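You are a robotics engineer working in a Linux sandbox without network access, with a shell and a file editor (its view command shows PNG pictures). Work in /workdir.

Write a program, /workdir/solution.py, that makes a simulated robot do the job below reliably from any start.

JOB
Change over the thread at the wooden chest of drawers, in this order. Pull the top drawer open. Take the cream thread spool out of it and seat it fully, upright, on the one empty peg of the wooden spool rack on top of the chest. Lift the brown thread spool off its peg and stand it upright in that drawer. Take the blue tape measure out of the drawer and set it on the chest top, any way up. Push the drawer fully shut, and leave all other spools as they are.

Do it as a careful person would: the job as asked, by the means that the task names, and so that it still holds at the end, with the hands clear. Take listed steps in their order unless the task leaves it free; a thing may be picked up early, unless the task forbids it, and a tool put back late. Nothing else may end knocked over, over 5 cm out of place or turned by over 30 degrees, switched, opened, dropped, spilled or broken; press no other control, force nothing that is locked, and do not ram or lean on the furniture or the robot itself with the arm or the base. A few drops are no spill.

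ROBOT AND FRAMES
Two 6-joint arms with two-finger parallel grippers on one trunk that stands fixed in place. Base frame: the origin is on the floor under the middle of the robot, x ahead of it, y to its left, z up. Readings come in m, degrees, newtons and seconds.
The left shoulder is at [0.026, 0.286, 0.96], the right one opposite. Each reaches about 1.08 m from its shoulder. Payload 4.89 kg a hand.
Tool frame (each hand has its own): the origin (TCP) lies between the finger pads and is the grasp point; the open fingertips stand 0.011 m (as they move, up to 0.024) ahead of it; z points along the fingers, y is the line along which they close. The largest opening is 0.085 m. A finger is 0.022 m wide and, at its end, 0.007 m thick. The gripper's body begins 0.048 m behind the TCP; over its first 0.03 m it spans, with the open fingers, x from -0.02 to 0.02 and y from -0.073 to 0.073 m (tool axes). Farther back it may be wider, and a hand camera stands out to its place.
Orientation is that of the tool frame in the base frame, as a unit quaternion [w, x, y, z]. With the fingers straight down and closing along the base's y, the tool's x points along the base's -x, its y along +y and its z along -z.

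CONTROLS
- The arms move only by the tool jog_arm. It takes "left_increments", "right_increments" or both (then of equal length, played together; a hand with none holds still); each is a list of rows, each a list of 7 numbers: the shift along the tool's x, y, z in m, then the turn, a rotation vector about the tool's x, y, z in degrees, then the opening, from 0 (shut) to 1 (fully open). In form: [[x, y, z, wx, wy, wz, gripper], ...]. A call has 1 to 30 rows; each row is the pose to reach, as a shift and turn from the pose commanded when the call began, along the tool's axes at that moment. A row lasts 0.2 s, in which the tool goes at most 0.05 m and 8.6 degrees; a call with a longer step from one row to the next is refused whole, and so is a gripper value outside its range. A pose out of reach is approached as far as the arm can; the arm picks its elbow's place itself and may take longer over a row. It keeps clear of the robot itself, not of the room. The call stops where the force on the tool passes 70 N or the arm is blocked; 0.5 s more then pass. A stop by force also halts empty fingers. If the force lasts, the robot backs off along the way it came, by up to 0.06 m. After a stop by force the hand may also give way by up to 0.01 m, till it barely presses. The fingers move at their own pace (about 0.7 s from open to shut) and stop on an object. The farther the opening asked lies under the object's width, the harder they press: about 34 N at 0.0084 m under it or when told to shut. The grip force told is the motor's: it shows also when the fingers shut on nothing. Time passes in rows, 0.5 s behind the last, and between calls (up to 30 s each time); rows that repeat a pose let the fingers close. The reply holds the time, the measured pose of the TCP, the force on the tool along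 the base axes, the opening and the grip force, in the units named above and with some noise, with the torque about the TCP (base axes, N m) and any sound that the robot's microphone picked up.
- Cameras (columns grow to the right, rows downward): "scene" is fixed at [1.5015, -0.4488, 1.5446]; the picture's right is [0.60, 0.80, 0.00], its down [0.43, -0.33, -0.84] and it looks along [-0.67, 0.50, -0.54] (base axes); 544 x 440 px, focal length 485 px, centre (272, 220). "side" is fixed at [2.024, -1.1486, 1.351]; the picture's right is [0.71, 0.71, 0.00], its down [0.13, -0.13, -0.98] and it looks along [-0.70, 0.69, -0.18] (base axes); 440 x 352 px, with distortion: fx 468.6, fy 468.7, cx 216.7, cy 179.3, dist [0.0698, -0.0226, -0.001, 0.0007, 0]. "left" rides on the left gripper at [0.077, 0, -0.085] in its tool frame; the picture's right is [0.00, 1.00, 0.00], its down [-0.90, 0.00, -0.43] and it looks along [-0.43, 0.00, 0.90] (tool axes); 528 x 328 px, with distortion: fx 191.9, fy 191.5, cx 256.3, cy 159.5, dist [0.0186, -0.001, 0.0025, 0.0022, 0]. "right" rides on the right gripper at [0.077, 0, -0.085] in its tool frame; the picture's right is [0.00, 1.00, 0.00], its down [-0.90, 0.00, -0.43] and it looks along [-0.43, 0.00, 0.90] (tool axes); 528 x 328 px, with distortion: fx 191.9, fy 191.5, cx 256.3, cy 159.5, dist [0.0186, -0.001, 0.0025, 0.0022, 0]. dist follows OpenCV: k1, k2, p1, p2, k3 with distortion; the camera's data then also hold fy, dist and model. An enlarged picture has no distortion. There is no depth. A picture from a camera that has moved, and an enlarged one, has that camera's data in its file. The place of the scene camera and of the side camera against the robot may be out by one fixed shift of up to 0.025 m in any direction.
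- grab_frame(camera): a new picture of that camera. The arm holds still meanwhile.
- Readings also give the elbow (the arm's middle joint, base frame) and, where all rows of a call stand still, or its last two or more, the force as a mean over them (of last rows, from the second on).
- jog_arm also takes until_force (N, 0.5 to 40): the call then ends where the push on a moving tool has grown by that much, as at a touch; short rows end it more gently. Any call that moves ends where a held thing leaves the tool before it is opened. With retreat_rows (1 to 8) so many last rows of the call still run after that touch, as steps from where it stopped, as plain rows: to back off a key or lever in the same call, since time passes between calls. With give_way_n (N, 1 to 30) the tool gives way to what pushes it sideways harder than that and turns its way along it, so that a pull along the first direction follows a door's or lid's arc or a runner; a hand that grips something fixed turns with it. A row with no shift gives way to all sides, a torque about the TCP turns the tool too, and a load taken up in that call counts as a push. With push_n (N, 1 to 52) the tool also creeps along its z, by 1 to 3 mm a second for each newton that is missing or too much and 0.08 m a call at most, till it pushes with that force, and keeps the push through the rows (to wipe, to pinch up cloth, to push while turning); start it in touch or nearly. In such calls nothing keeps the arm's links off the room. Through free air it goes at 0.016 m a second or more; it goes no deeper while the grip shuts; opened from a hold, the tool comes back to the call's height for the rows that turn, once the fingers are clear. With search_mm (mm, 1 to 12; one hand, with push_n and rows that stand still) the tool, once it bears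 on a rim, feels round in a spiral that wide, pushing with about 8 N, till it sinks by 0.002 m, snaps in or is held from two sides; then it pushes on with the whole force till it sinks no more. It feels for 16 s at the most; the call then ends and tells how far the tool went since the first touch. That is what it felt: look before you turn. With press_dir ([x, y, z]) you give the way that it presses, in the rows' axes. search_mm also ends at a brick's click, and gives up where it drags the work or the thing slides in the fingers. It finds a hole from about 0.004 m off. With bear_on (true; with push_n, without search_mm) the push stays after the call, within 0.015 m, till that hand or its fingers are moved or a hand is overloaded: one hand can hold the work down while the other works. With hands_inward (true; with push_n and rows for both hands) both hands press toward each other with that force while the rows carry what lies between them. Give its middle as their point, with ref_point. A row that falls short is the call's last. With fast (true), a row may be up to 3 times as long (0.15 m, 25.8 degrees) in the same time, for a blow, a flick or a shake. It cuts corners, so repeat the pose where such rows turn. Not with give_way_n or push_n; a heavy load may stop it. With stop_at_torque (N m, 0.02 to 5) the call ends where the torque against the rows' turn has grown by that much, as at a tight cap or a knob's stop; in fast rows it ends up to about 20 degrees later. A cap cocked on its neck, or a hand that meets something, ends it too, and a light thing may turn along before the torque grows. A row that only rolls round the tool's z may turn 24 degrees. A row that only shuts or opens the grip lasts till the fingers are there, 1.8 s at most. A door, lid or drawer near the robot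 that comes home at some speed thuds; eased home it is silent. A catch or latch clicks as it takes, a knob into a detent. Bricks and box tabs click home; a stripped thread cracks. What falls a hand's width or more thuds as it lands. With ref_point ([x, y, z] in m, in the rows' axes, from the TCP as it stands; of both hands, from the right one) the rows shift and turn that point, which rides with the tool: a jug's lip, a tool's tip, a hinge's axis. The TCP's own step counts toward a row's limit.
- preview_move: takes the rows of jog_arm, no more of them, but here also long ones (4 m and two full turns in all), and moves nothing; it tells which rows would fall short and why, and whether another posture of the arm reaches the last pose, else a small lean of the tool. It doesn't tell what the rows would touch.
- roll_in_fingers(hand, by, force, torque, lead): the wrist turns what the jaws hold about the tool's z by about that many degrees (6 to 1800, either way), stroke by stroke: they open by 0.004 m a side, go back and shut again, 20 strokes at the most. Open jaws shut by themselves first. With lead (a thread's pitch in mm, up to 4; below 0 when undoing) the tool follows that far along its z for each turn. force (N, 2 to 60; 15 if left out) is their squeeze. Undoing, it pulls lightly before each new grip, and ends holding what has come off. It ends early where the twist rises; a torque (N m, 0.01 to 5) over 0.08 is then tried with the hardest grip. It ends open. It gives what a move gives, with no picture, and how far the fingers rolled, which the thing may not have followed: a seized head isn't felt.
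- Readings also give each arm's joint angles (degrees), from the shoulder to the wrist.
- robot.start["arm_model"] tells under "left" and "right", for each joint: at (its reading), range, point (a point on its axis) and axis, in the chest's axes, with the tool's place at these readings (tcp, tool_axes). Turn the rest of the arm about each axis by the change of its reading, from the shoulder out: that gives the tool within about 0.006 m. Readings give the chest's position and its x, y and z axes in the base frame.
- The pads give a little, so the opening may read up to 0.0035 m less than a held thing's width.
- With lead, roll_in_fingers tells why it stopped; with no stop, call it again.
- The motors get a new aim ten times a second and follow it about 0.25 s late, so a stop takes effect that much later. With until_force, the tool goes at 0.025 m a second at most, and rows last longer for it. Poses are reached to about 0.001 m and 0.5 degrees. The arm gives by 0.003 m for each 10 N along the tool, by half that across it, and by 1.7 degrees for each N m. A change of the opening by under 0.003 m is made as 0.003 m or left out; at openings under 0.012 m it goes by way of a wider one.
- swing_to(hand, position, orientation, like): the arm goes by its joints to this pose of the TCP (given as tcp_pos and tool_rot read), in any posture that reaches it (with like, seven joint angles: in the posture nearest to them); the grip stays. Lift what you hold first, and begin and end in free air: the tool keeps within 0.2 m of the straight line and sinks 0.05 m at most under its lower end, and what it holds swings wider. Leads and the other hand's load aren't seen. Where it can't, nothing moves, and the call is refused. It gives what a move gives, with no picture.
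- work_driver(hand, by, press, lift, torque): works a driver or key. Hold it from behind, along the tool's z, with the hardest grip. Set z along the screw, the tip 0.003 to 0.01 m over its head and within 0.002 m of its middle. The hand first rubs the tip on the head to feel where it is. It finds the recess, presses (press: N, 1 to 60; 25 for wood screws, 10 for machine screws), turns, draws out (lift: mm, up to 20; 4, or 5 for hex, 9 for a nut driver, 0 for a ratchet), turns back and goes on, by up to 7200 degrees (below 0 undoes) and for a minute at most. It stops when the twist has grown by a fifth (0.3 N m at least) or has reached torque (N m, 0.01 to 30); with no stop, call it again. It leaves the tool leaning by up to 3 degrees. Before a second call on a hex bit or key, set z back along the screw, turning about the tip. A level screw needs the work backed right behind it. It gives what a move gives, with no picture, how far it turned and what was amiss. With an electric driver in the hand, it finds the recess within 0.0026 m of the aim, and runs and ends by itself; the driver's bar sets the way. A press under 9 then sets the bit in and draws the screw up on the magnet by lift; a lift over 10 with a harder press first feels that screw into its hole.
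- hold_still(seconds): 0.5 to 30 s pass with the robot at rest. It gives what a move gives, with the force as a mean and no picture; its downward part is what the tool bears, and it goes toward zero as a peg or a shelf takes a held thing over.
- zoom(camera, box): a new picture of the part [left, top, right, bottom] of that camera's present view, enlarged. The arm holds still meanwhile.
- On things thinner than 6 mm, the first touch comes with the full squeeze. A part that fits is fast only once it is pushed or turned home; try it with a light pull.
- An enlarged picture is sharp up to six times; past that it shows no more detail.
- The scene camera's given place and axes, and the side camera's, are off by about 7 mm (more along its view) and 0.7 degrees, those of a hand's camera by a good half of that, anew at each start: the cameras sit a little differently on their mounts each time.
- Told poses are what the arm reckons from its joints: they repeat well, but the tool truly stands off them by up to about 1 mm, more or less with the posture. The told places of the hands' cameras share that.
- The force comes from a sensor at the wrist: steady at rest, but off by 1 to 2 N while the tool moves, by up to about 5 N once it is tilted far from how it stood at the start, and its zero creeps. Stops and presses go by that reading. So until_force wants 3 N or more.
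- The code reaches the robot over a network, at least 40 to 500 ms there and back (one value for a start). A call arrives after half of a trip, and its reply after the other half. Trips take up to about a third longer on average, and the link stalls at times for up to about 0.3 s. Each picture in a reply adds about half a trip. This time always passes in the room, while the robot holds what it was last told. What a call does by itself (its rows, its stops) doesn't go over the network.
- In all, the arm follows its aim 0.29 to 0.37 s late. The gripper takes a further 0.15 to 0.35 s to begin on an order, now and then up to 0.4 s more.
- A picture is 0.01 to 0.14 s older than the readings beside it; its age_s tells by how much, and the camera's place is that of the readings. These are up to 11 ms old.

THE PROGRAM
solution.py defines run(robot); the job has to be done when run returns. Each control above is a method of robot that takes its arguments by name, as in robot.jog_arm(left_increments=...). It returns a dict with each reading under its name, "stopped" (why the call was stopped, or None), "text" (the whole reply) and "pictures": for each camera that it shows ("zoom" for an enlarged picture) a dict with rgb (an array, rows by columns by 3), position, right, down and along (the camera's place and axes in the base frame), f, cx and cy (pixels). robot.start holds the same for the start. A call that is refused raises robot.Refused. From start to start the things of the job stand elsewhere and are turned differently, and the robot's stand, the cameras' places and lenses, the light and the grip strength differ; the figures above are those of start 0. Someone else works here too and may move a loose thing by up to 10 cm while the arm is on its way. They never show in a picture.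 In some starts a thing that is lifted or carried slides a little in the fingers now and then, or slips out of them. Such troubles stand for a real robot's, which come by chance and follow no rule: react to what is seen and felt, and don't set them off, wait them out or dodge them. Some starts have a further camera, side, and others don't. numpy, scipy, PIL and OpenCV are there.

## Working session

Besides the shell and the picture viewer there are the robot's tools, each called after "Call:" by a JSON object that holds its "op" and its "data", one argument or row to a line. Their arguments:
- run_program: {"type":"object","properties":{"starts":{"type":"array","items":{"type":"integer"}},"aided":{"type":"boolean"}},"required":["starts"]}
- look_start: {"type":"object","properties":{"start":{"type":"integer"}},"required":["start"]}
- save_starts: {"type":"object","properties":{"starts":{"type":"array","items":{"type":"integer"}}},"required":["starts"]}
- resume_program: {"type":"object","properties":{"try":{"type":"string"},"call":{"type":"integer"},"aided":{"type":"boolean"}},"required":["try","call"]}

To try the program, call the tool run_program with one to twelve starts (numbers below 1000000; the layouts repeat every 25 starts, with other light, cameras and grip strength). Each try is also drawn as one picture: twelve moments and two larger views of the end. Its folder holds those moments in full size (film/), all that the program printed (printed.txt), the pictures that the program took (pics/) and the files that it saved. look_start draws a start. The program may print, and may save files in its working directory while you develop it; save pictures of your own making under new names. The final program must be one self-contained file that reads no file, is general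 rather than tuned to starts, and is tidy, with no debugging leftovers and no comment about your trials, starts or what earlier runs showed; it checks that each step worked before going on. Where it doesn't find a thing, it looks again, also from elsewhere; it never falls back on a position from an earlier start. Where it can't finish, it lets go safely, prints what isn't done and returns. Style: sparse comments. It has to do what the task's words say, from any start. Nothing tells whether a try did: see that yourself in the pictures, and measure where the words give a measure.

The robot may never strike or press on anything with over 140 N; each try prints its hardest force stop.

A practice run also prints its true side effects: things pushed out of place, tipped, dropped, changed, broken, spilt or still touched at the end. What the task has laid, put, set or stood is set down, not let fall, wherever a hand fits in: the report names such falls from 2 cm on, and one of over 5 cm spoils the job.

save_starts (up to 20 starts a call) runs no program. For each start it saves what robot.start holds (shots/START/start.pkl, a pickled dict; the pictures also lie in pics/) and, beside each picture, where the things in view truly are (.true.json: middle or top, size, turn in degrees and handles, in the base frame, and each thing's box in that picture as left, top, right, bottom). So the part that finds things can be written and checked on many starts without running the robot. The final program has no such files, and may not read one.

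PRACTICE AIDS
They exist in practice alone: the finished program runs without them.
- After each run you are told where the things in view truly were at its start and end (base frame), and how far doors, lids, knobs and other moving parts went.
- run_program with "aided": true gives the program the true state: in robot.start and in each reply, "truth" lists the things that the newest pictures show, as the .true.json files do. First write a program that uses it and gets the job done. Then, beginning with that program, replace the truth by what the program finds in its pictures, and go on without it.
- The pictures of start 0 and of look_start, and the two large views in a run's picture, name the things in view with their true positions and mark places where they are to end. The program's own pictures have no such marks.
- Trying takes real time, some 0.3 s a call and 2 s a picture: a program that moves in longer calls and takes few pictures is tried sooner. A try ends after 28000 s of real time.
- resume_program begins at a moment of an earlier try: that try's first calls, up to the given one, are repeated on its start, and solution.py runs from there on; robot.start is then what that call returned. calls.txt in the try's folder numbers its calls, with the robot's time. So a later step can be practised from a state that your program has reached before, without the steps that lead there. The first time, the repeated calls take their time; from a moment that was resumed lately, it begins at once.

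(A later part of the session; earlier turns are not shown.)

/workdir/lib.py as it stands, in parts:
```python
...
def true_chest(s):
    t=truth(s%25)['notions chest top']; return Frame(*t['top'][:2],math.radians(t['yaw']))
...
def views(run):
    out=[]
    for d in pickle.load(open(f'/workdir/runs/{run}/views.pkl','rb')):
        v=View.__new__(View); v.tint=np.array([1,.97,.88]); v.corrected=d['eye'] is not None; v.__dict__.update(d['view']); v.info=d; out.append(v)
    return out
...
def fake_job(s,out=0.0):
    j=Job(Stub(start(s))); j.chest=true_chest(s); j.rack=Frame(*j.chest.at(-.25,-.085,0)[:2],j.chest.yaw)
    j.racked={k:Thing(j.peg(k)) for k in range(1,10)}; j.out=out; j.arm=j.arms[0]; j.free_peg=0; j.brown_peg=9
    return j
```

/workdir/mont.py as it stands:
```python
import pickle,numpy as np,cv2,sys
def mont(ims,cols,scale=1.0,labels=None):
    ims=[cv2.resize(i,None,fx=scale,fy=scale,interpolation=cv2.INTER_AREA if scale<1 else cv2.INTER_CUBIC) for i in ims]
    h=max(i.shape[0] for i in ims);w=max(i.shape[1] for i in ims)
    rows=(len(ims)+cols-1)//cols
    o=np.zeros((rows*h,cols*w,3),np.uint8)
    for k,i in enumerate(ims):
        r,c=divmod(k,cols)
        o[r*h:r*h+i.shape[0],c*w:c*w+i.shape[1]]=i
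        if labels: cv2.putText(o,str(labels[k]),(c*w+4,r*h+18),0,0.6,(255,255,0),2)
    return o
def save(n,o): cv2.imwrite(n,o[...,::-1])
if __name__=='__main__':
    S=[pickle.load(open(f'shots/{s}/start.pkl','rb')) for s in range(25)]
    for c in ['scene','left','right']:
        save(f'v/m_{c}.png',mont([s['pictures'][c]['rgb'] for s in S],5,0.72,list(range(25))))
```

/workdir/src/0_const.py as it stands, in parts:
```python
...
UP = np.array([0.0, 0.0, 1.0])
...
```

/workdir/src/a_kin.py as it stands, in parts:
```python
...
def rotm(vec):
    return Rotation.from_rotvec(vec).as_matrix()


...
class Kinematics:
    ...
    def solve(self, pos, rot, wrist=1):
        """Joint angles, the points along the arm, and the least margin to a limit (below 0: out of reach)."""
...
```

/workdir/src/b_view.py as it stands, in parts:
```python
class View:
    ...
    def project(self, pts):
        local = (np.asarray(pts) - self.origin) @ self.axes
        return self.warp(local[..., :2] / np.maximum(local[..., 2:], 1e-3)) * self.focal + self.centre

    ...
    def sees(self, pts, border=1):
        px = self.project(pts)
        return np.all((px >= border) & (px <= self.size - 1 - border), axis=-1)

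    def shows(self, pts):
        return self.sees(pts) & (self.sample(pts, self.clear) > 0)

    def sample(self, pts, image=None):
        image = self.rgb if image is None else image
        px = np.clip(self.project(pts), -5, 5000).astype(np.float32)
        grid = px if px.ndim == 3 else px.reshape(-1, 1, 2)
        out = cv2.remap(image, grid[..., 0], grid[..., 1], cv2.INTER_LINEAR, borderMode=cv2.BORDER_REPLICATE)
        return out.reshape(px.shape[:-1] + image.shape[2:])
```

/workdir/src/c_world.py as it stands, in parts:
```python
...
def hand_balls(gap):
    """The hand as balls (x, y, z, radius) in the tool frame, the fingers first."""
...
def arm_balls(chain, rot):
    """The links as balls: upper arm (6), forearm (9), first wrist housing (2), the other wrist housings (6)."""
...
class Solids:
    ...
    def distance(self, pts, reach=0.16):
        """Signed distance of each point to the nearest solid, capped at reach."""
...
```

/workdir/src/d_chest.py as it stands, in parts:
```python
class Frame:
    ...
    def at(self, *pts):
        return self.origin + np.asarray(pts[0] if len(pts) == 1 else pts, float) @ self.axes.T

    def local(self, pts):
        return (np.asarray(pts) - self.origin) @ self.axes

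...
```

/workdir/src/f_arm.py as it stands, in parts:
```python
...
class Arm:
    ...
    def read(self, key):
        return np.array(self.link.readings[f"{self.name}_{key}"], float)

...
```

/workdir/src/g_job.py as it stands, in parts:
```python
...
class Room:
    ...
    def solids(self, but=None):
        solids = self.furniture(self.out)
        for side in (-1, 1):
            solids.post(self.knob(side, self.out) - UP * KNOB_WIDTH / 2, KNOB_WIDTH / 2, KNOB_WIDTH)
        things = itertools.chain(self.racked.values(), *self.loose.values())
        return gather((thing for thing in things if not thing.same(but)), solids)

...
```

```bash
cd /workdir && cat > t18.py <<'E'
from lib import *
import sys
def crop(v,p,r=0.04,n=330):
    px=v.project(p); d=np.linalg.norm(v.origin-p); h=v.focal[0]*r/d
    M=np.array([[2*h/n,0,px[0]-h],[0,2*h/n,px[1]-h]])
    return cv2.warpAffine(v.rgb,M,(n,n),flags=cv2.INTER_CUBIC|cv2.WARP_INVERSE_MAP)
if __name__=='__main__':
    ims=[]
    for run in ('012_start19','012_start7'):
        V=views(run); L=open(f'runs/{run}/log.txt').read().splitlines(); last=None
        for l in L:
            if ' view ' in l: last=int(l.split(' view ')[1].split()[0])
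            if (' again ' in l or ' placed ' in l) and 'c[0.' in l and 'rack' not in l:
                s=l.split('T([')[-1]; p=np.array([float(x) for x in s.split(']')[0].split()]); h=float(s.split(',h')[1][:6])
                print(run,last,l[:150]); ims.append(crop(V[last],p+UP*h/2,0.05))
                for t in V[last].info['truth'] or []:
                    if 'spool' in t['name'] and t.get('tilt'): print('   ',t)
    save('v/a.png',mont(ims,4))
E
python3 t18.py
```

```text
012_start19 28 [63 143 322] again T([ 0.807  -0.1956  0.769 ],h0.0540,c[0.75 0.69 0.55]) T([ 0.8073 -0.1957  0.769 ],h0.0540,c[0.75 0.69 0.55])
012_start19 33 [85 196 447] again T([0.6715 0.3127 0.962 ],h0.0540,c[0.25 0.15 0.09]) T([0.6746 0.3108 0.962 ],h0.0540,c[0.25 0.15 0.09])
012_start19 43 [110 261 600] again T([ 0.6807 -0.1832  0.769 ],h0.0290,yaw55.2,c[0.31 0.19 0.12]) T([ 0.6725 -0.184   0.769 ],h0.0290,yaw31.1,c[0.31 0.19 0.12])
    {'name': 'thread spool', 'centre': [0.675, -0.184, 0.783], 'size': [0.029, 0.029, 0.054], 'yaw': 32.0, 'tilt': 90, 'foot_top_z': [0.764, 0.802]}
012_start19 52 [126 289 667] again T([ 0.6738 -0.1844  0.769 ],h0.0290,yaw32.1,c[0.31 0.19 0.12]) T([ 0.673 -0.182  0.769],h0.0290,yaw32.5,c[0.31 0.19 0.12])
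    {'name': 'thread spool', 'centre': [0.675, -0.184, 0.783], 'size': [0.029, 0.029, 0.054], 'yaw': 32.0, 'tilt': 90, 'foot_top_z': [0.764, 0.802]}
012_start19 55 [138 313 724] placed T([ 0.6031 -0.0049  0.769 ],h0.0540,c[0.31 0.19 0.12]) T([ 0.602  -0.0051  0.769 ],h0.0540,c[0.31 0.19 0.12])
    {'name': 'thread spool', 'centre': [0.603, -0.005, 0.796], 'size': [0.029, 0.029, 0.054], 'yaw': 98.0, 'tilt': 180, 'foot_top_z': [0.769, 0.823]}
012_start7 11 [31 81 180] again T([0.7976 0.3217 0.769 ],h0.0540,c[0.75 0.69 0.55]) T([0.7988 0.3211 0.769 ],h0.0540,c[0.75 0.69 0.55])
012_start7 16 [51 128 282] again T([1.0191 0.1501 0.962 ],h0.0540,c[0.27 0.19 0.12]) T([1.0209 0.1507 0.962 ],h0.0540,c[0.27 0.19 0.12])
012_start7 25 [74 175 388] again T([0.7457 0.3371 0.769 ],h0.0290,yaw374.4,c[0.31 0.19 0.12]) T([0.746  0.3385 0.769 ],h0.0290,yaw15.1,c[0.31 0.19 0.12])
    {'name': 'thread spool', 'centre': [0.746, 0.337, 0.783], 'size': [0.029, 0.029, 0.054], 'yaw': 15.0, 'tilt': 90, 'foot_top_z': [0.764, 0.802]}
012_start7 28 [86 201 449] placed T([0.5784 0.1837 0.769 ],h0.0540,c[0.31 0.19 0.12]) T([0.5799 0.1851 0.769 ],h0.0540,c[0.31 0.19 0.12])
```

View /workdir/v/a.png

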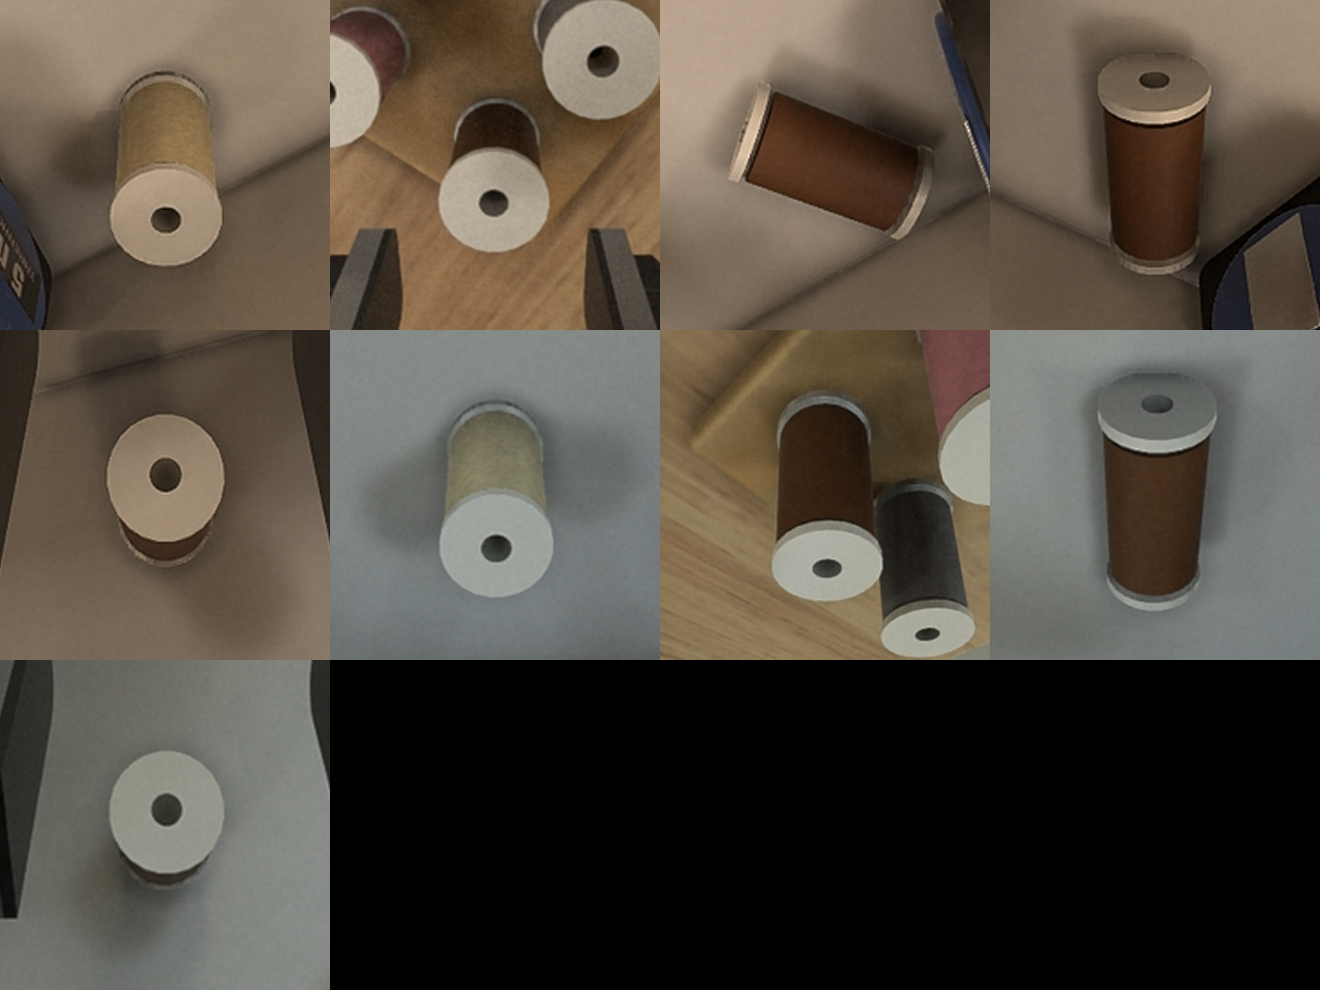

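```bash
cd /workdir && cat > t19.py <<'E'
from lib import *
V=views('012_start7'); v=V[29]
j=fake_job(7,.3356); arm=j.arms[0]
rot=v.info['rot']; rot=rotm(UP*math.radians(77-79.6))@rot
pos=np.array([0.7127,0.5473,0.8701])
b=hand_balls(0.0467); P=pos+b[:,:3]@rot.T
for out in (.3356,.3398):
    j.out=out; d=j.solids().distance(P)-b[:,3]; k=np.argsort(d)[:4]
    print(out,d[k]); print(b[k]); print(j.chest.local(P[k]))
q,chain,m=arm.kin.solve(pos,rot); L,R=arm_balls(chain,rot[None]); print((j.solids().distance(L)-R).round(3))
W=views('012_start19')
for x in W[5:16]: print(x.info['arm'],true_chest(19).local(x.origin),x.focal[0])
save('v/a.png',mont([V[29].rgb,V[30].rgb]+[x.rgb for x in W[9:15]],2))
E
python3 t19.py; grep -E "^\[(5[5-8]) " runs/012_start7/log.txt | cut -c1-150;  grep -E "^\[(89|9[0-3]) " runs/012_start19/log.txt | cut -c1-150
```

```text
0.3356 [0.0024 0.005  0.0067 0.0069]
[[ 0.005  -0.0444 -0.0263  0.0105]
 [ 0.     -0.0505 -0.047   0.011 ]
 [-0.005  -0.0444 -0.0263  0.0105]
 [ 0.0045 -0.0446 -0.0163  0.003 ]]
[[-0.2579 -0.5097  0.8943]
 [-0.241  -0.5066  0.9084]
 [-0.2509 -0.5054  0.8886]
 [-0.2622 -0.5127  0.8858]]
0.3398 [0.0066 0.0092 0.0109 0.0111]
[[ 0.005  -0.0444 -0.0263  0.0105]
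 [ 0.     -0.0505 -0.047   0.011 ]
 [-0.005  -0.0444 -0.0263  0.0105]
 [ 0.0045 -0.0446 -0.0163  0.003 ]]
[[-0.2579 -0.5097  0.8943]
 [-0.241  -0.5066  0.9084]
 [-0.2509 -0.5054  0.8886]
 [-0.2622 -0.5127  0.8858]]
[[0.085 0.1   0.105 0.105 0.1   0.085 0.095 0.115 0.115 0.115 0.115 0.115 0.115 0.115 0.093 0.071 0.066 0.072 0.09  0.112 0.112 0.112 0.118]]
right [-0.4579 -0.2958  1.2608] 191.9
right [-0.2491 -0.2974  1.2605] 191.9
right [-0.0415 -0.298   1.2621] 191.9
right [-0.1365 -0.3064  1.1641] 191.9
right [-0.1364 -0.3063  1.164 ] 382.6
right [-0.1364 -0.3063  1.164 ] 371.6
right [-0.0665 -0.444   1.1668] 191.9
right [-0.0665 -0.4439  1.1669] 434.3
right [-0.0665 -0.4438  1.167 ] 428.6
left [-0.319  -0.1665  1.3477] 191.9
left [-0.319  -0.1664  1.3476] 297.2
[55 136 299]  jog left 7 [1.0142 0.1504 1.0842] [-0.9 -0.6 -0.1] 0.0292 {} None
[55 136 299] bring [-0.16   -0.4758  0.769 ] 1.9960 [ 0.1485 -0.554  -0.8192]
[55 136 300]  route left 2 [0.0227 0.0291]
[56 140 309]  jog left 14 [0.8216 0.2852 1.0951] [-0.4 -0.4  0.4] 0.0292 {} None
[57 143 315]  jog left 14 [0.7042 0.4004 0.9857] [-1.8  0.8  0.5] 0.0168 {} stopped in row 10 (left hand): the held thing left the tool; the commanded
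[57 143 315] TROUBLE the left arm was stopped: stopped in row 10 (left hand): the held thing left the tool; the commanded pose is now the measured one
[57 143 315] vantage left [-0.0422 -0.2926  1.262 ] 6.6926
[58 145 318]  jog left 1 [0.7042 0.4005 0.9858] [-1.7  0.7  0.6] 0.0852 {} None
[58 145 318]  route left 1 [0.0341 0.0366]
[89 204 465]  jog left 7 [0.6748 0.3112 1.0737] [ 0.1  0.1 -0.4] 0.0284 {} None
[89 204 465] bring [-0.24   -0.4558  0.769 ] -1.6253 [-0.0755 -0.0436 -0.9962]
[89 204 466]  route left 2 [0.0157 0.0176]
[90 210 480]  jog left 22 [ 0.6649 -0.1641  0.94  ] [ 0.  -0.2 -0.2] 0.0268 {} None
[91 210 482]  view 34 251
[92 213 488]  jog left 7 [ 0.6667 -0.165   0.8508] [0.4 0.3 1.1] 0.0172 {} stopped in row 7 (left hand): the held thing left the tool; the commanded p
[92 213 488] TROUBLE the left arm was stopped: stopped in row 7 (left hand): the held thing left the tool; the commanded pose is now the measured one
[93 214 491]  jog left 1 [ 0.6665 -0.1649  0.8503] [-0.1  0.1 -0.2] 0.0384 {} None
```

View /workdir/v/a.png

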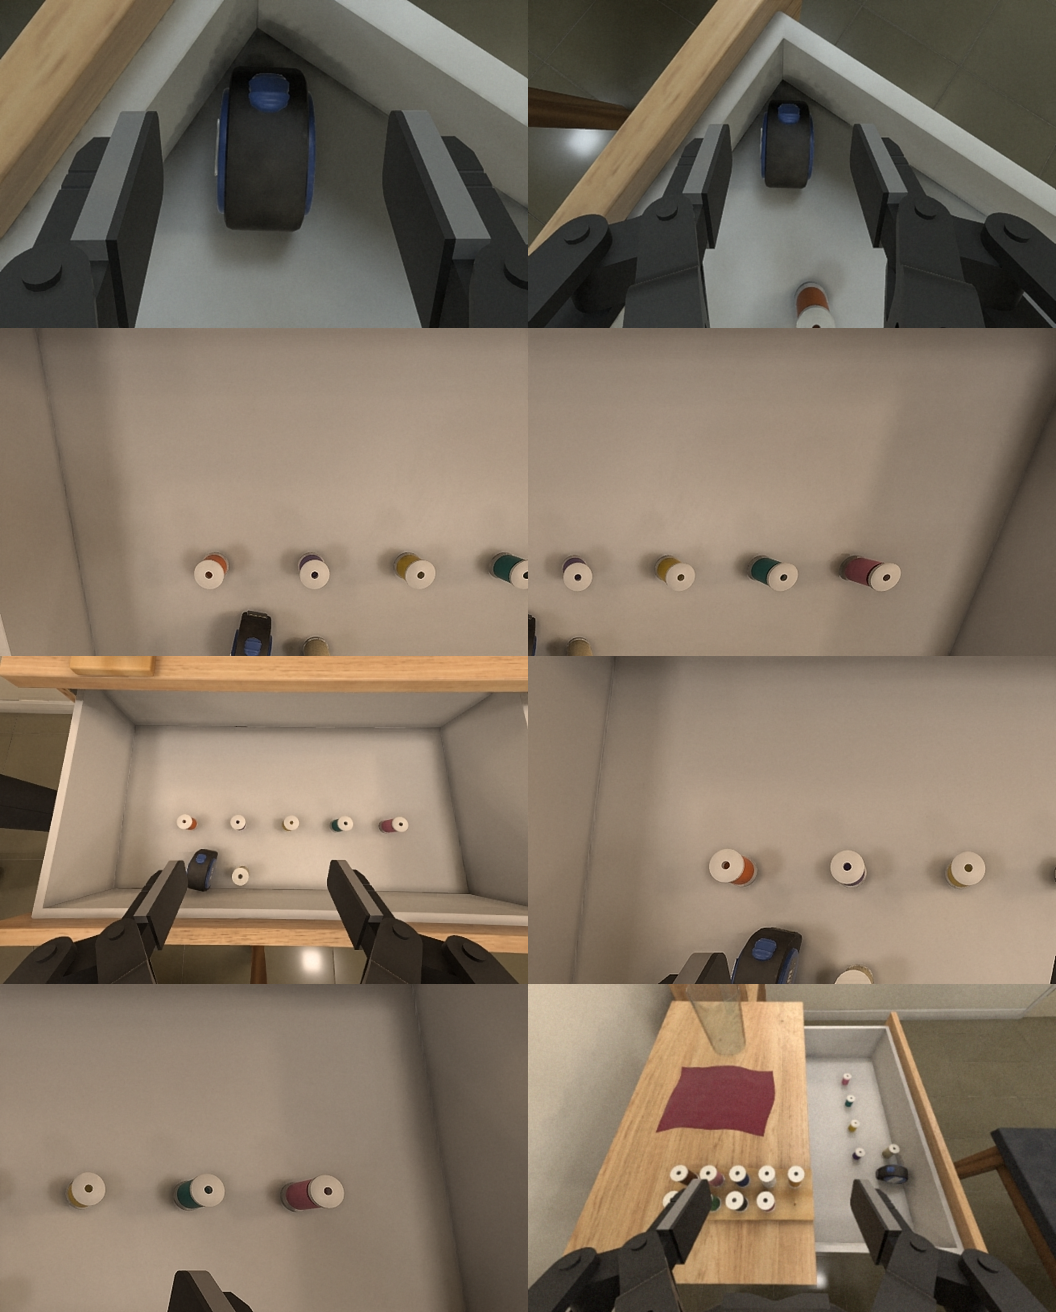

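```bash
cd /workdir && cat > t20.py <<'E'
from t18 import *
A=views('012_start19'); B=views('012_start7')
ims=[crop(A[52],np.array([.673,-.182,.7835]),.036,640),crop(B[25],np.array([.746,.3385,.7835]),.036,640),crop(A[43],np.array([.673,-.184,.7835]),.036,640),crop(B[16],np.array([1.0209,.1507,.989]),.036,640)]
ims=[np.clip((i/255.)**0.6*300,0,255).astype(np.uint8) for i in ims]
save('v/a.png',mont(ims,2))
E
python3 t20.py
```

```text
(no output)
```

View /workdir/v/a.png

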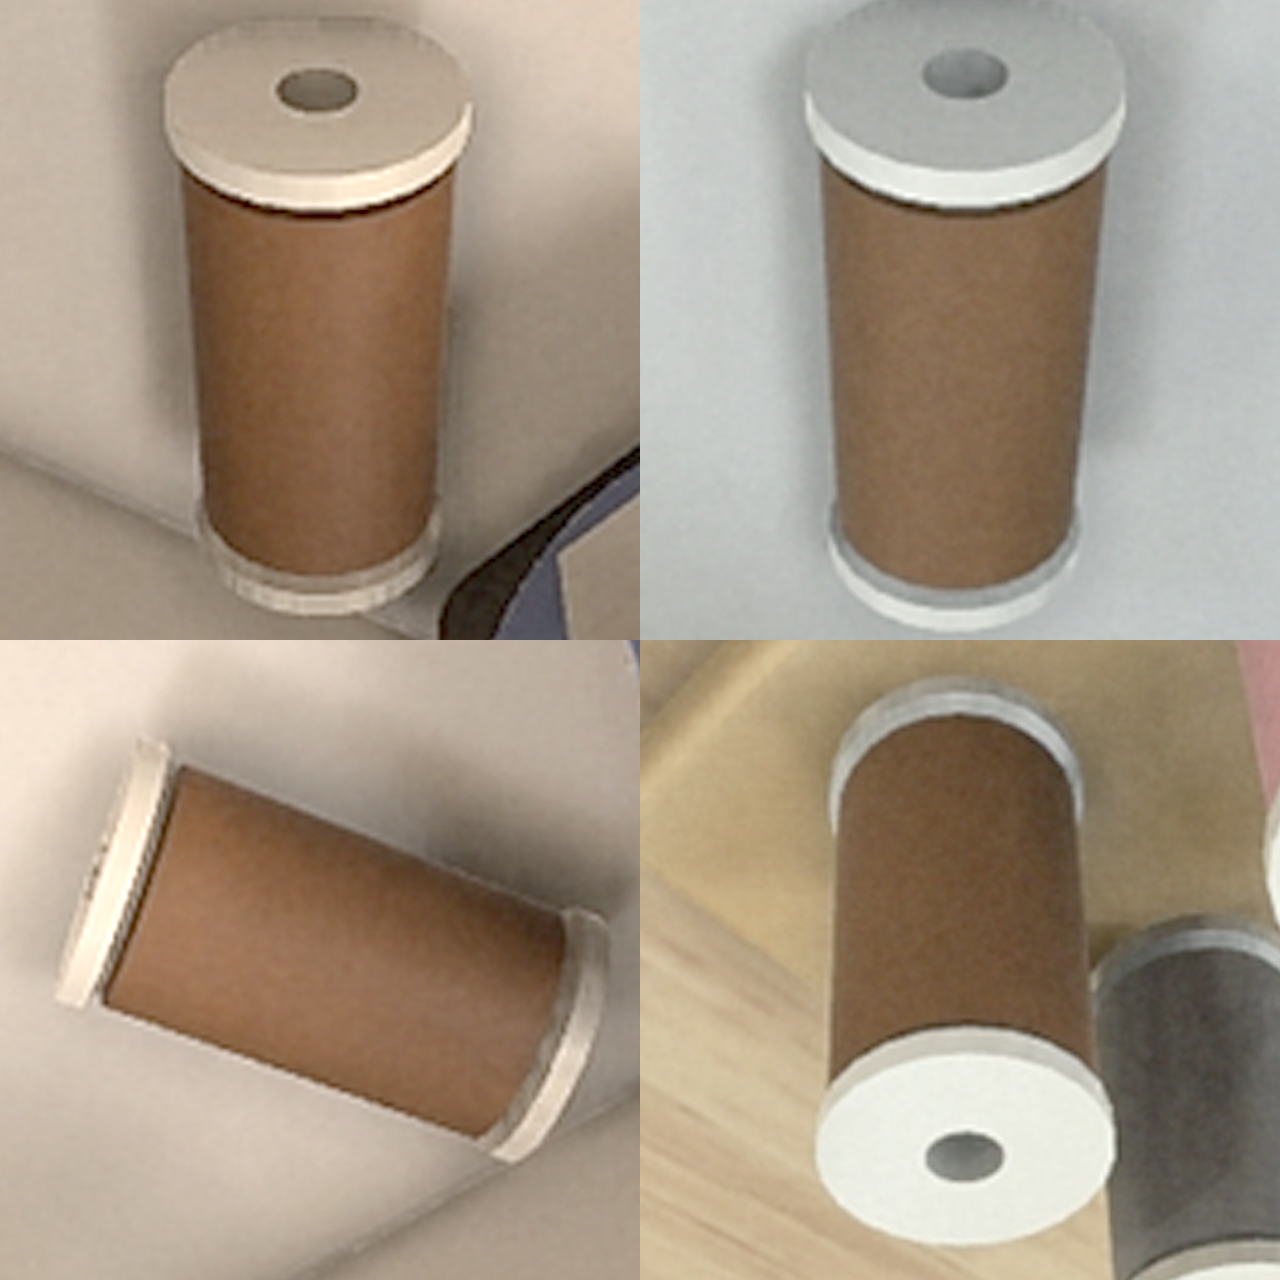

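```bash
cd /workdir && grep -nE " view |tapefit|survey|again" runs/012_start7/log.txt | sed -n '38,100p' | cut -c1-170 | grep -B5 tapefit | grep -vE "^--" | awk '{ if ($0 ~ /view/) printf "%s(%s) ", $(NF-1), $NF; else print $0 }' | sed 's/np.float64//g'; echo; grep -nE " view |tapefit" runs/012_start6/log.txt | cut -c1-170 | grep -B5 tapefit | grep -vE "^--" | awk '{ if ($0 ~ /view/) printf "%s(%s) ", $(NF-1), $NF; else print $0 }' | sed 's/np.float64//g'
```

```text
29(578) 200:[90 213 471] tapefit [(0.39), (0.39), (0.23), (0.22)] T([0.7141 0.5537 0.769 ],h0.0670,yaw77.0)
34(380) 35(379) 36(192) 37(383) 38(372) 239:[108 242 530] tapefit [np.float32(0.25), np.float32(0.25), np.float32(0.15), np.float32(0.15)] T([0.7158 0.5498 0.769 ],h0.0670,yaw70.3)
240:[108 242 532] survey 
39(525) 254:[112 258 560] tapefit [(0.23), (0.21), (0.23), (0.31)] T([0.7005 0.5564 0.769 ],h0.0320,yaw78.8)
43(309) 44(454) 45(192) 46(429) 47(428) 289:[126 287 616] tapefit [(0.24), (0.18), (0.14), (0.16)] T([0.7115 0.5515 0.769 ],h0.0670,yaw79.1)
290:[126 287 619] survey 
48(570) 303:[129 298 638] tapefit [(0.39), (0.39), (0.23), (0.22)] T([0.7138 0.5536 0.769 ],h0.0670,yaw76.9)
53(331) 54(301) 55(192) 56(435) 57(432) 340:[146 324 694] tapefit [(0.26), (0.24), (0.19), (0.19)] T([0.7151 0.5475 0.769 ],h0.0670,yaw64.8)
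61(383) 62(376) 63(192) 64(383) 65(376) 378:[157 338 730] tapefit [(0.15), (0.15), np.float32(0.15), (0.15)] T([0.725  0.5549 0.769 ],h0.0320,yaw364.9)

6(385) 7(378) 8(192) 9(310) 10(454) 61:[30 84 176] tapefit [(0.33), (0.33), (0.25), (0.25)] T([0.8285 0.4382 0.769 ],h0.0670,yaw148.4)
22(380) 23(381) 24(192) 25(385) 26(371) 174:[82 217 456] tapefit [(0.35), (0.35), (0.24), (0.24)] T([0.8287 0.4384 0.769 ],h0.0670,yaw148.4)
30(309) 31(451) 32(192) 33(426) 34(431) 215:[96 256 532] tapefit [(0.24), (0.24), (0.31), (0.31)] T([0.8316 0.4409 0.769 ],h0.0320,yaw75.5)
35(553) 229:[99 266 551] tapefit [(0.47), (0.47), (0.34), (0.35)] T([0.8271 0.4359 0.769 ],h0.0670,yaw148.5)
39(335) 40(303) 41(192) 42(432) 43(431) 265:[114 294 607] tapefit [(0.4), (0.4), (0.24), (0.2)] T([0.8289 0.4377 0.769 ],h0.0670,yaw148.5)
47(383) 48(376) 49(192) 50(385) 51(376) 303:[125 309 647] tapefit [(0.39), (0.39), (0.31), (0.21)] T([0.8287 0.4385 0.769 ],h0.0670,yaw147.8)
55(308) 56(344) 57(192) 58(383) 59(378) 340:[136 326 688] tapefit [(0.35), (0.35), (0.23), (0.19)] T([0.8291 0.4385 0.769 ],h0.0670,yaw150.1)
```

```bash
cd /workdir && cat > t21.py <<'E'
from t18 import *
A=views('012_start6'); B=views('012_start7')
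def show(v,p):
    im=v.rgb.copy(); im[v.clear==0]=(im[v.clear==0]*0.6+np.array([100,0,0])).astype(np.uint8)
    return im
ims=[show(A[k],0) for k in (30,33)]+[show(B[k],0) for k in (34,37,39,53,56,61,64,43)]
save('v/a.png',mont(ims,2))
E
python3 t21.py
```

```text
(no output)
```

View /workdir/v/a.png

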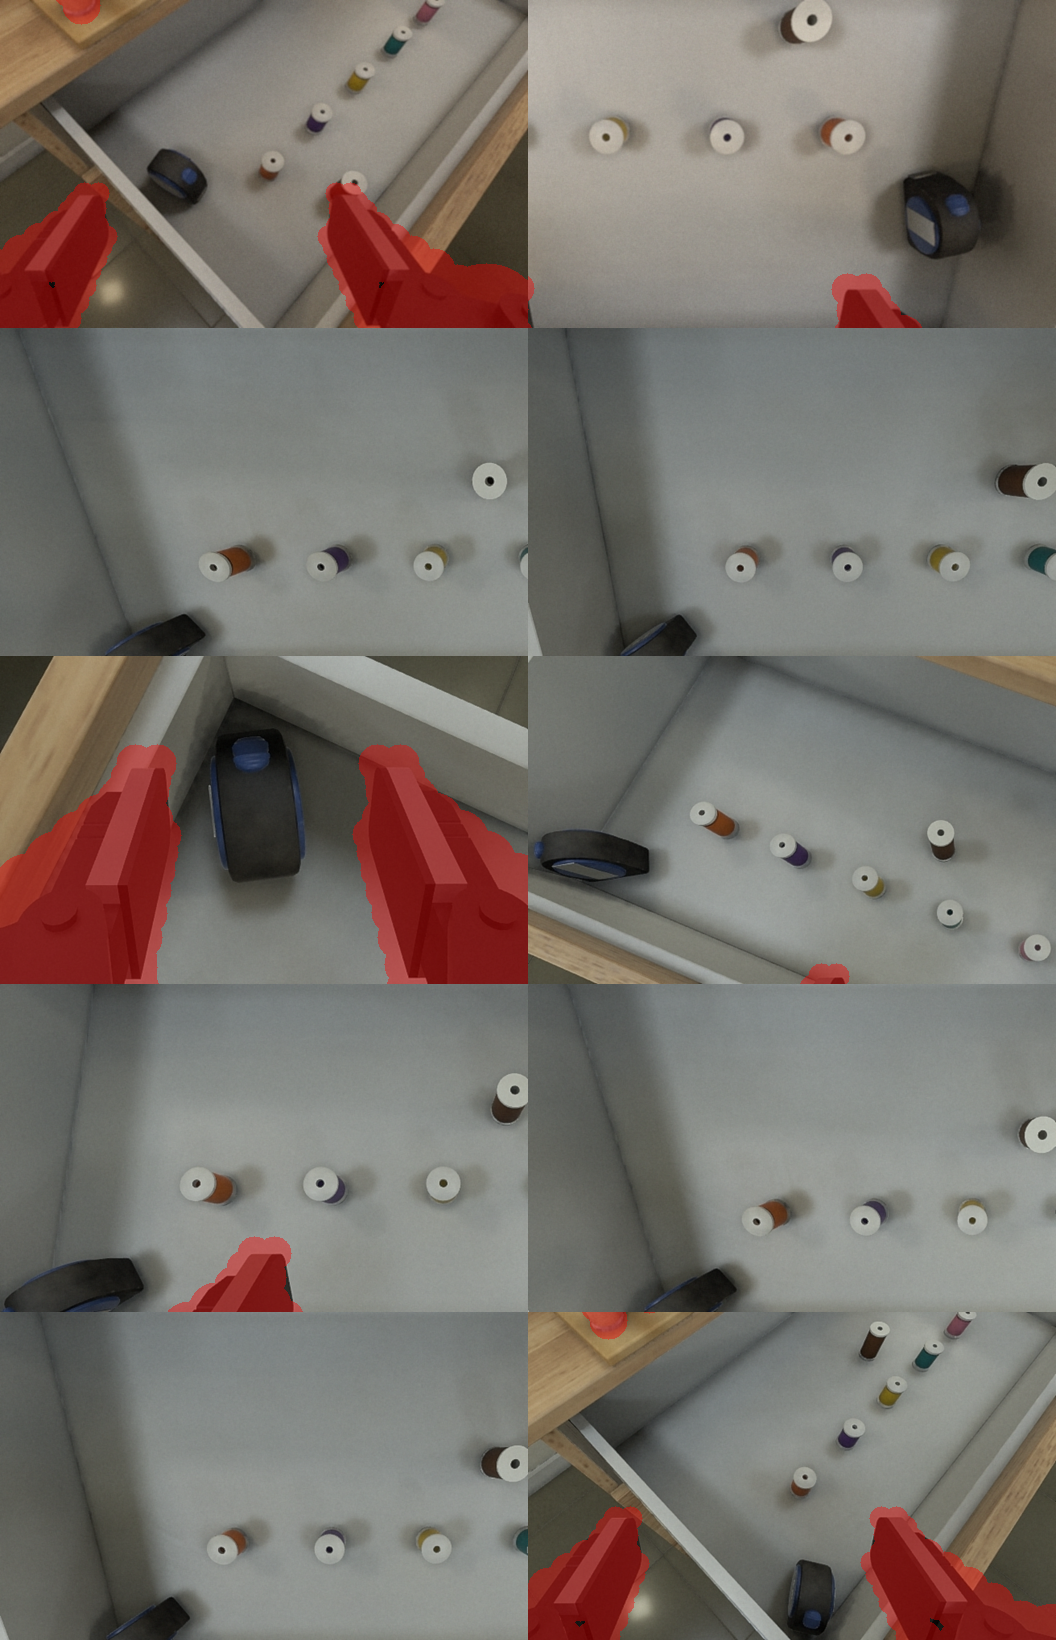

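```bash
cd /workdir && cat > t22.py <<'E'
from lib import *
ims=[]
for run,s,out,ks in (('012_start7',7,.3356,(29,30,43,53)),):
    V=views(run); c=true_chest(s)
    for k in ks:
        v=V[k]; im=cv2.resize(v.rgb,None,fx=1.3,fy=1.3,interpolation=cv2.INTER_CUBIC)
        def line(a,b,col):
            P=c.at(np.linspace(a,b,200)); ok=v.sees(P); px=(v.project(P)+.5)*1.3-.5
            for p in px[ok][::2]: cv2.circle(im,p.round().astype(int).tolist(),0,col,-1)
        for vv,z,col in ((-.187,.892,(255,0,0)),(-.199,.892,(0,255,0)),(-.199,.926,(0,255,255)),(-.215,.926,(0,0,255)),(-.187,.769,(255,255,0))):
            line((-.348,vv-out,z),(.3,vv-out,z),col)
        for uu,z,col in ((-.348,.892,(255,0,0)),(-.362,.892,(0,255,0)),(-.348,.769,(255,255,0))):
            line((uu,-.187-out,z),(uu,-.2,z),col)
        ims.append(im)
save('v/a.png',mont(ims,2))
E
python3 t22.py
```

```text
(no output)
```

View /workdir/v/a.png

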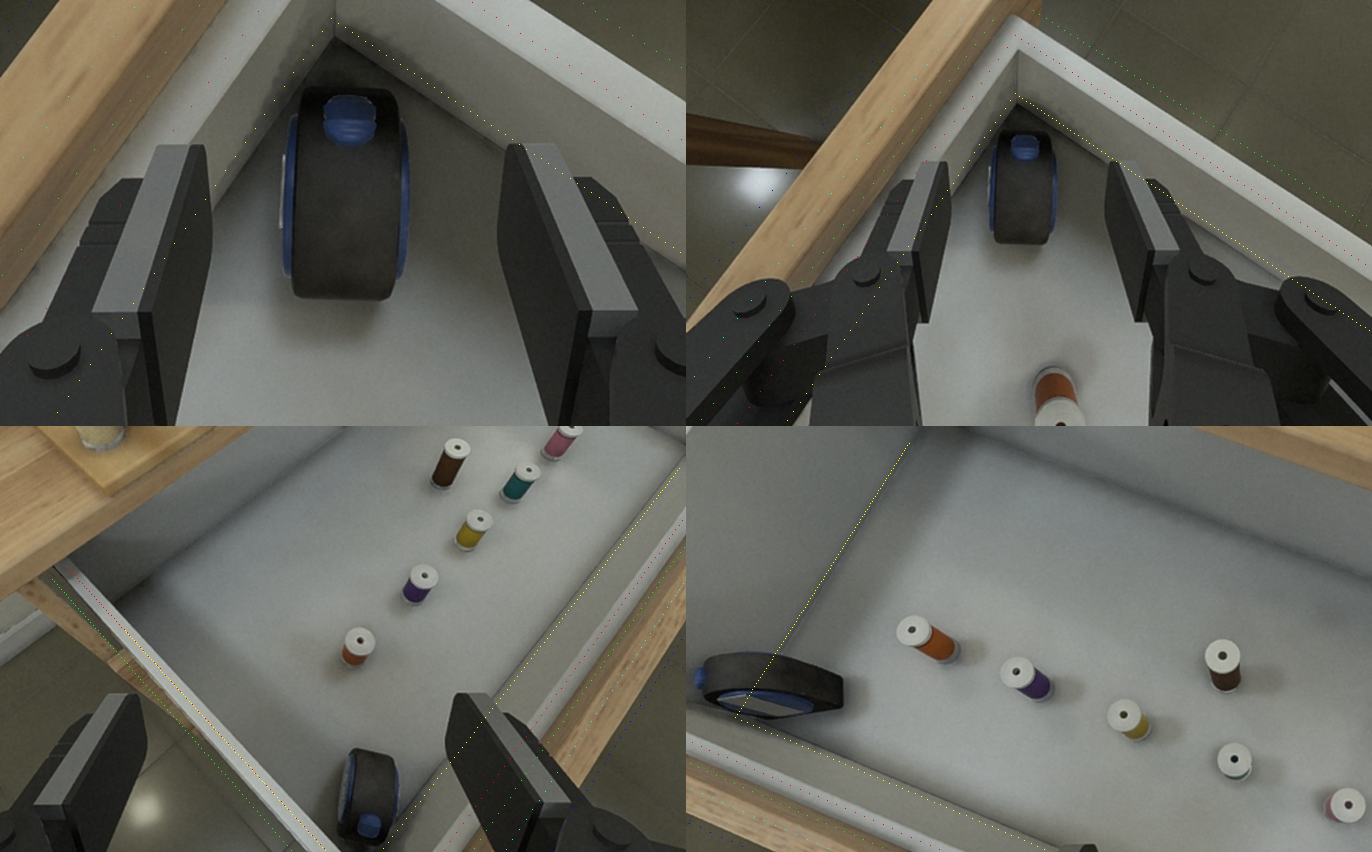

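```bash
cd /workdir && cat > t23.py <<'E'
from lib import *
runs=(('012_start7',7,.3356),('012_start6',6,.3354),('012_start19',19,.3382),('012_start11',11,.3379))
data=[]
for run,s,out in runs:
    c=true_chest(s)
    for v in views(run):
        if v.info['out']>.3 and v.corrected:
            L=cv2.GaussianBlur(np.log(v.rgb.astype(np.float32)+10),(0,0),.7); data.append((v,c,out,L))
for t in data[0][0].info['truth']:
    if 'drawer' in t['name']: print(t)
ims=[]
# edge energy over (offset,z) for each wall
for name in ('left','right','front','back'):
    off=np.arange(-.02,.0351,.0005); zs=np.arange(.755,.94,.001); E=np.zeros((len(zs),len(off))); N=E.copy()
    for v,c,out,L in data[::2]:
        g=np.hypot(cv2.Sobel(L,-1,1,0),cv2.Sobel(L,-1,0,1)).sum(-1); g=np.minimum(g*v.focal[0]/300,2.0)
        for t in np.linspace(0,1,7):
            O,Z=np.meshgrid(off,zs)
            if name in('left','right'): sg=-1 if name=='left' else 1; P=np.stack([sg*(.348+O),0*O-.5+t*.24,Z],-1)
            elif name=='front': P=np.stack([0*O-.3+t*.45,-.187-out-O,Z],-1)
            else: P=np.stack([0*O-.3+t*.45,.175-out+O,Z],-1)
            P=c.at(P); ok=v.shows(P); E+=v.sample(P,g)*ok; N+=ok
    E=E/np.maximum(N,1); pk=(E==cv2.dilate(E,np.ones((13,9))))&(E>.25*E.max())
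    print(name,[(round(off[j]*1000,1),round(zs[i],3),round(E[i,j],2)) for i,j in zip(*np.nonzero(pk))])
    ims.append(cv2.resize(cv2.applyColorMap((E/E.max()*255).astype(np.uint8)[::-1],cv2.COLORMAP_JET)[...,::-1],None,fx=2.5,fy=5))
save('v/a.png',mont(ims,4))
E
python3 t23.py | sed 's/np.float64//g'
```

```text
{'name': 'top notions chest drawer', 'centre': [0.56, 0.288, 0.81], 'handles': [[0.582, 0.55, 0.831], [0.298, 0.266, 0.831]], 'moves': 'slides', 'axis': [-0.71, 0.71, 0.0], 'now': 0.3355, 'shut_open': [0.0, 0.343]}
{'name': 'top notions chest drawer inside', 'top': [0.604, 0.245, 0.769], 'size': [0.687, 0.354], 'yaw': -135.0}
left [((10.0), (0.756), (0.64)), ((-2.0), (0.76), (0.74)), ((-4.5), (0.773), (0.75)), ((12.5), (0.797), (0.48)), ((-19.0), (0.798), (0.56)), ((13.5), (0.822), (0.57)), ((27.0), (0.832), (0.61)), ((9.5), (0.839), (0.57)), ((22.5), (0.842), (0.66)), ((30.0), (0.852), (0.79)), ((21.5), (0.86), (0.88)), ((25.0), (0.871), (0.98)), ((-4.5), (0.894), (1.45)), ((7.5), (0.894), (1.81)), ((30.5), (0.895), (0.49)), ((34.5), (0.905), (0.49)), ((35.0), (0.912), (0.49)), ((35.0), (0.921), (0.48)), ((-16.5), (0.923), (0.74)), ((16.0), (0.924), (0.47)), ((6.5), (0.928), (0.72)), ((18.5), (0.933), (0.47)), ((-14.0), (0.935), (0.59)), ((-4.0), (0.935), (0.84))]
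right [((-7.0), (0.769), (0.88)), ((16.5), (0.887), (1.69)), ((-3.0), (0.893), (1.63)), ((6.5), (0.895), (1.86)), ((31.0), (0.902), (0.53)), ((-16.0), (0.903), (1.25)), ((-17.5), (0.913), (1.12)), ((12.0), (0.913), (0.6)), ((-6.5), (0.924), (0.61)), ((33.5), (0.925), (0.54)), ((-13.5), (0.928), (0.64)), ((-19.5), (0.931), (0.7)), ((23.0), (0.932), (0.49))]
front [((29.5), (0.771), (0.52)), ((-7.5), (0.773), (1.23)), ((26.5), (0.782), (0.51)), ((18.0), (0.811), (0.58)), ((14.5), (0.826), (0.62)), ((27.0), (0.83), (0.8)), ((10.0), (0.842), (0.61)), ((35.0), (0.845), (0.9)), ((-20.0), (0.848), (0.61)), ((25.0), (0.857), (0.65)), ((5.0), (0.86), (0.63)), ((15.0), (0.869), (1.23)), ((27.5), (0.869), (1.38)), ((-4.0), (0.894), (1.31)), ((7.0), (0.895), (1.73)), ((28.0), (0.902), (0.86)), ((33.0), (0.907), (1.09)), ((-20.0), (0.916), (0.63)), ((-10.0), (0.916), (1.31)), ((8.5), (0.924), (1.55)), ((24.5), (0.926), (1.87)), ((-20.0), (0.928), (0.8)), ((-6.0), (0.938), (1.42))]
back [((11.5), (0.755), (0.51)), ((-2.0), (0.757), (0.59)), ((-20.0), (0.768), (0.51)), ((33.5), (0.771), (0.37)), ((-8.5), (0.778), (0.57)), ((12.5), (0.79), (0.31)), ((25.0), (0.793), (0.34)), ((32.5), (0.828), (0.62)), ((-16.5), (0.83), (0.31)), ((11.0), (0.851), (0.64)), ((35.0), (0.853), (0.64)), ((-7.0), (0.87), (0.56)), ((12.5), (0.874), (0.73)), ((24.5), (0.881), (0.53)), ((4.0), (0.883), (0.67)), ((-20.0), (0.884), (0.57)), ((-2.5), (0.889), (0.63)), ((12.0), (0.889), (0.54)), ((28.0), (0.892), (0.54)), ((-7.0), (0.894), (0.64)), ((4.5), (0.896), (0.51)), ((34.0), (0.898), (0.5)), ((-2.0), (0.903), (0.47)), ((-18.5), (0.905), (0.64)), ((28.5), (0.912), (0.55)), ((-10.0), (0.913), (0.51)), ((19.0), (0.913), (0.57)), ((25.5), (0.913), (0.55)), ((35.0), (0.914), (0.55)), ((-15.5), (0.915), (0.47)), ((12.0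), (0.915), (0.57)), ((-7.5), (0.923), (0.45)), ((13.5), (0.924), (0.55)), ((34.0), (0.93), (0.64)), ((-11.0), (0.937), (0.48)), ((10.0), (0.939), (0.55)), ((26.0), (0.939), (0.71))]
```

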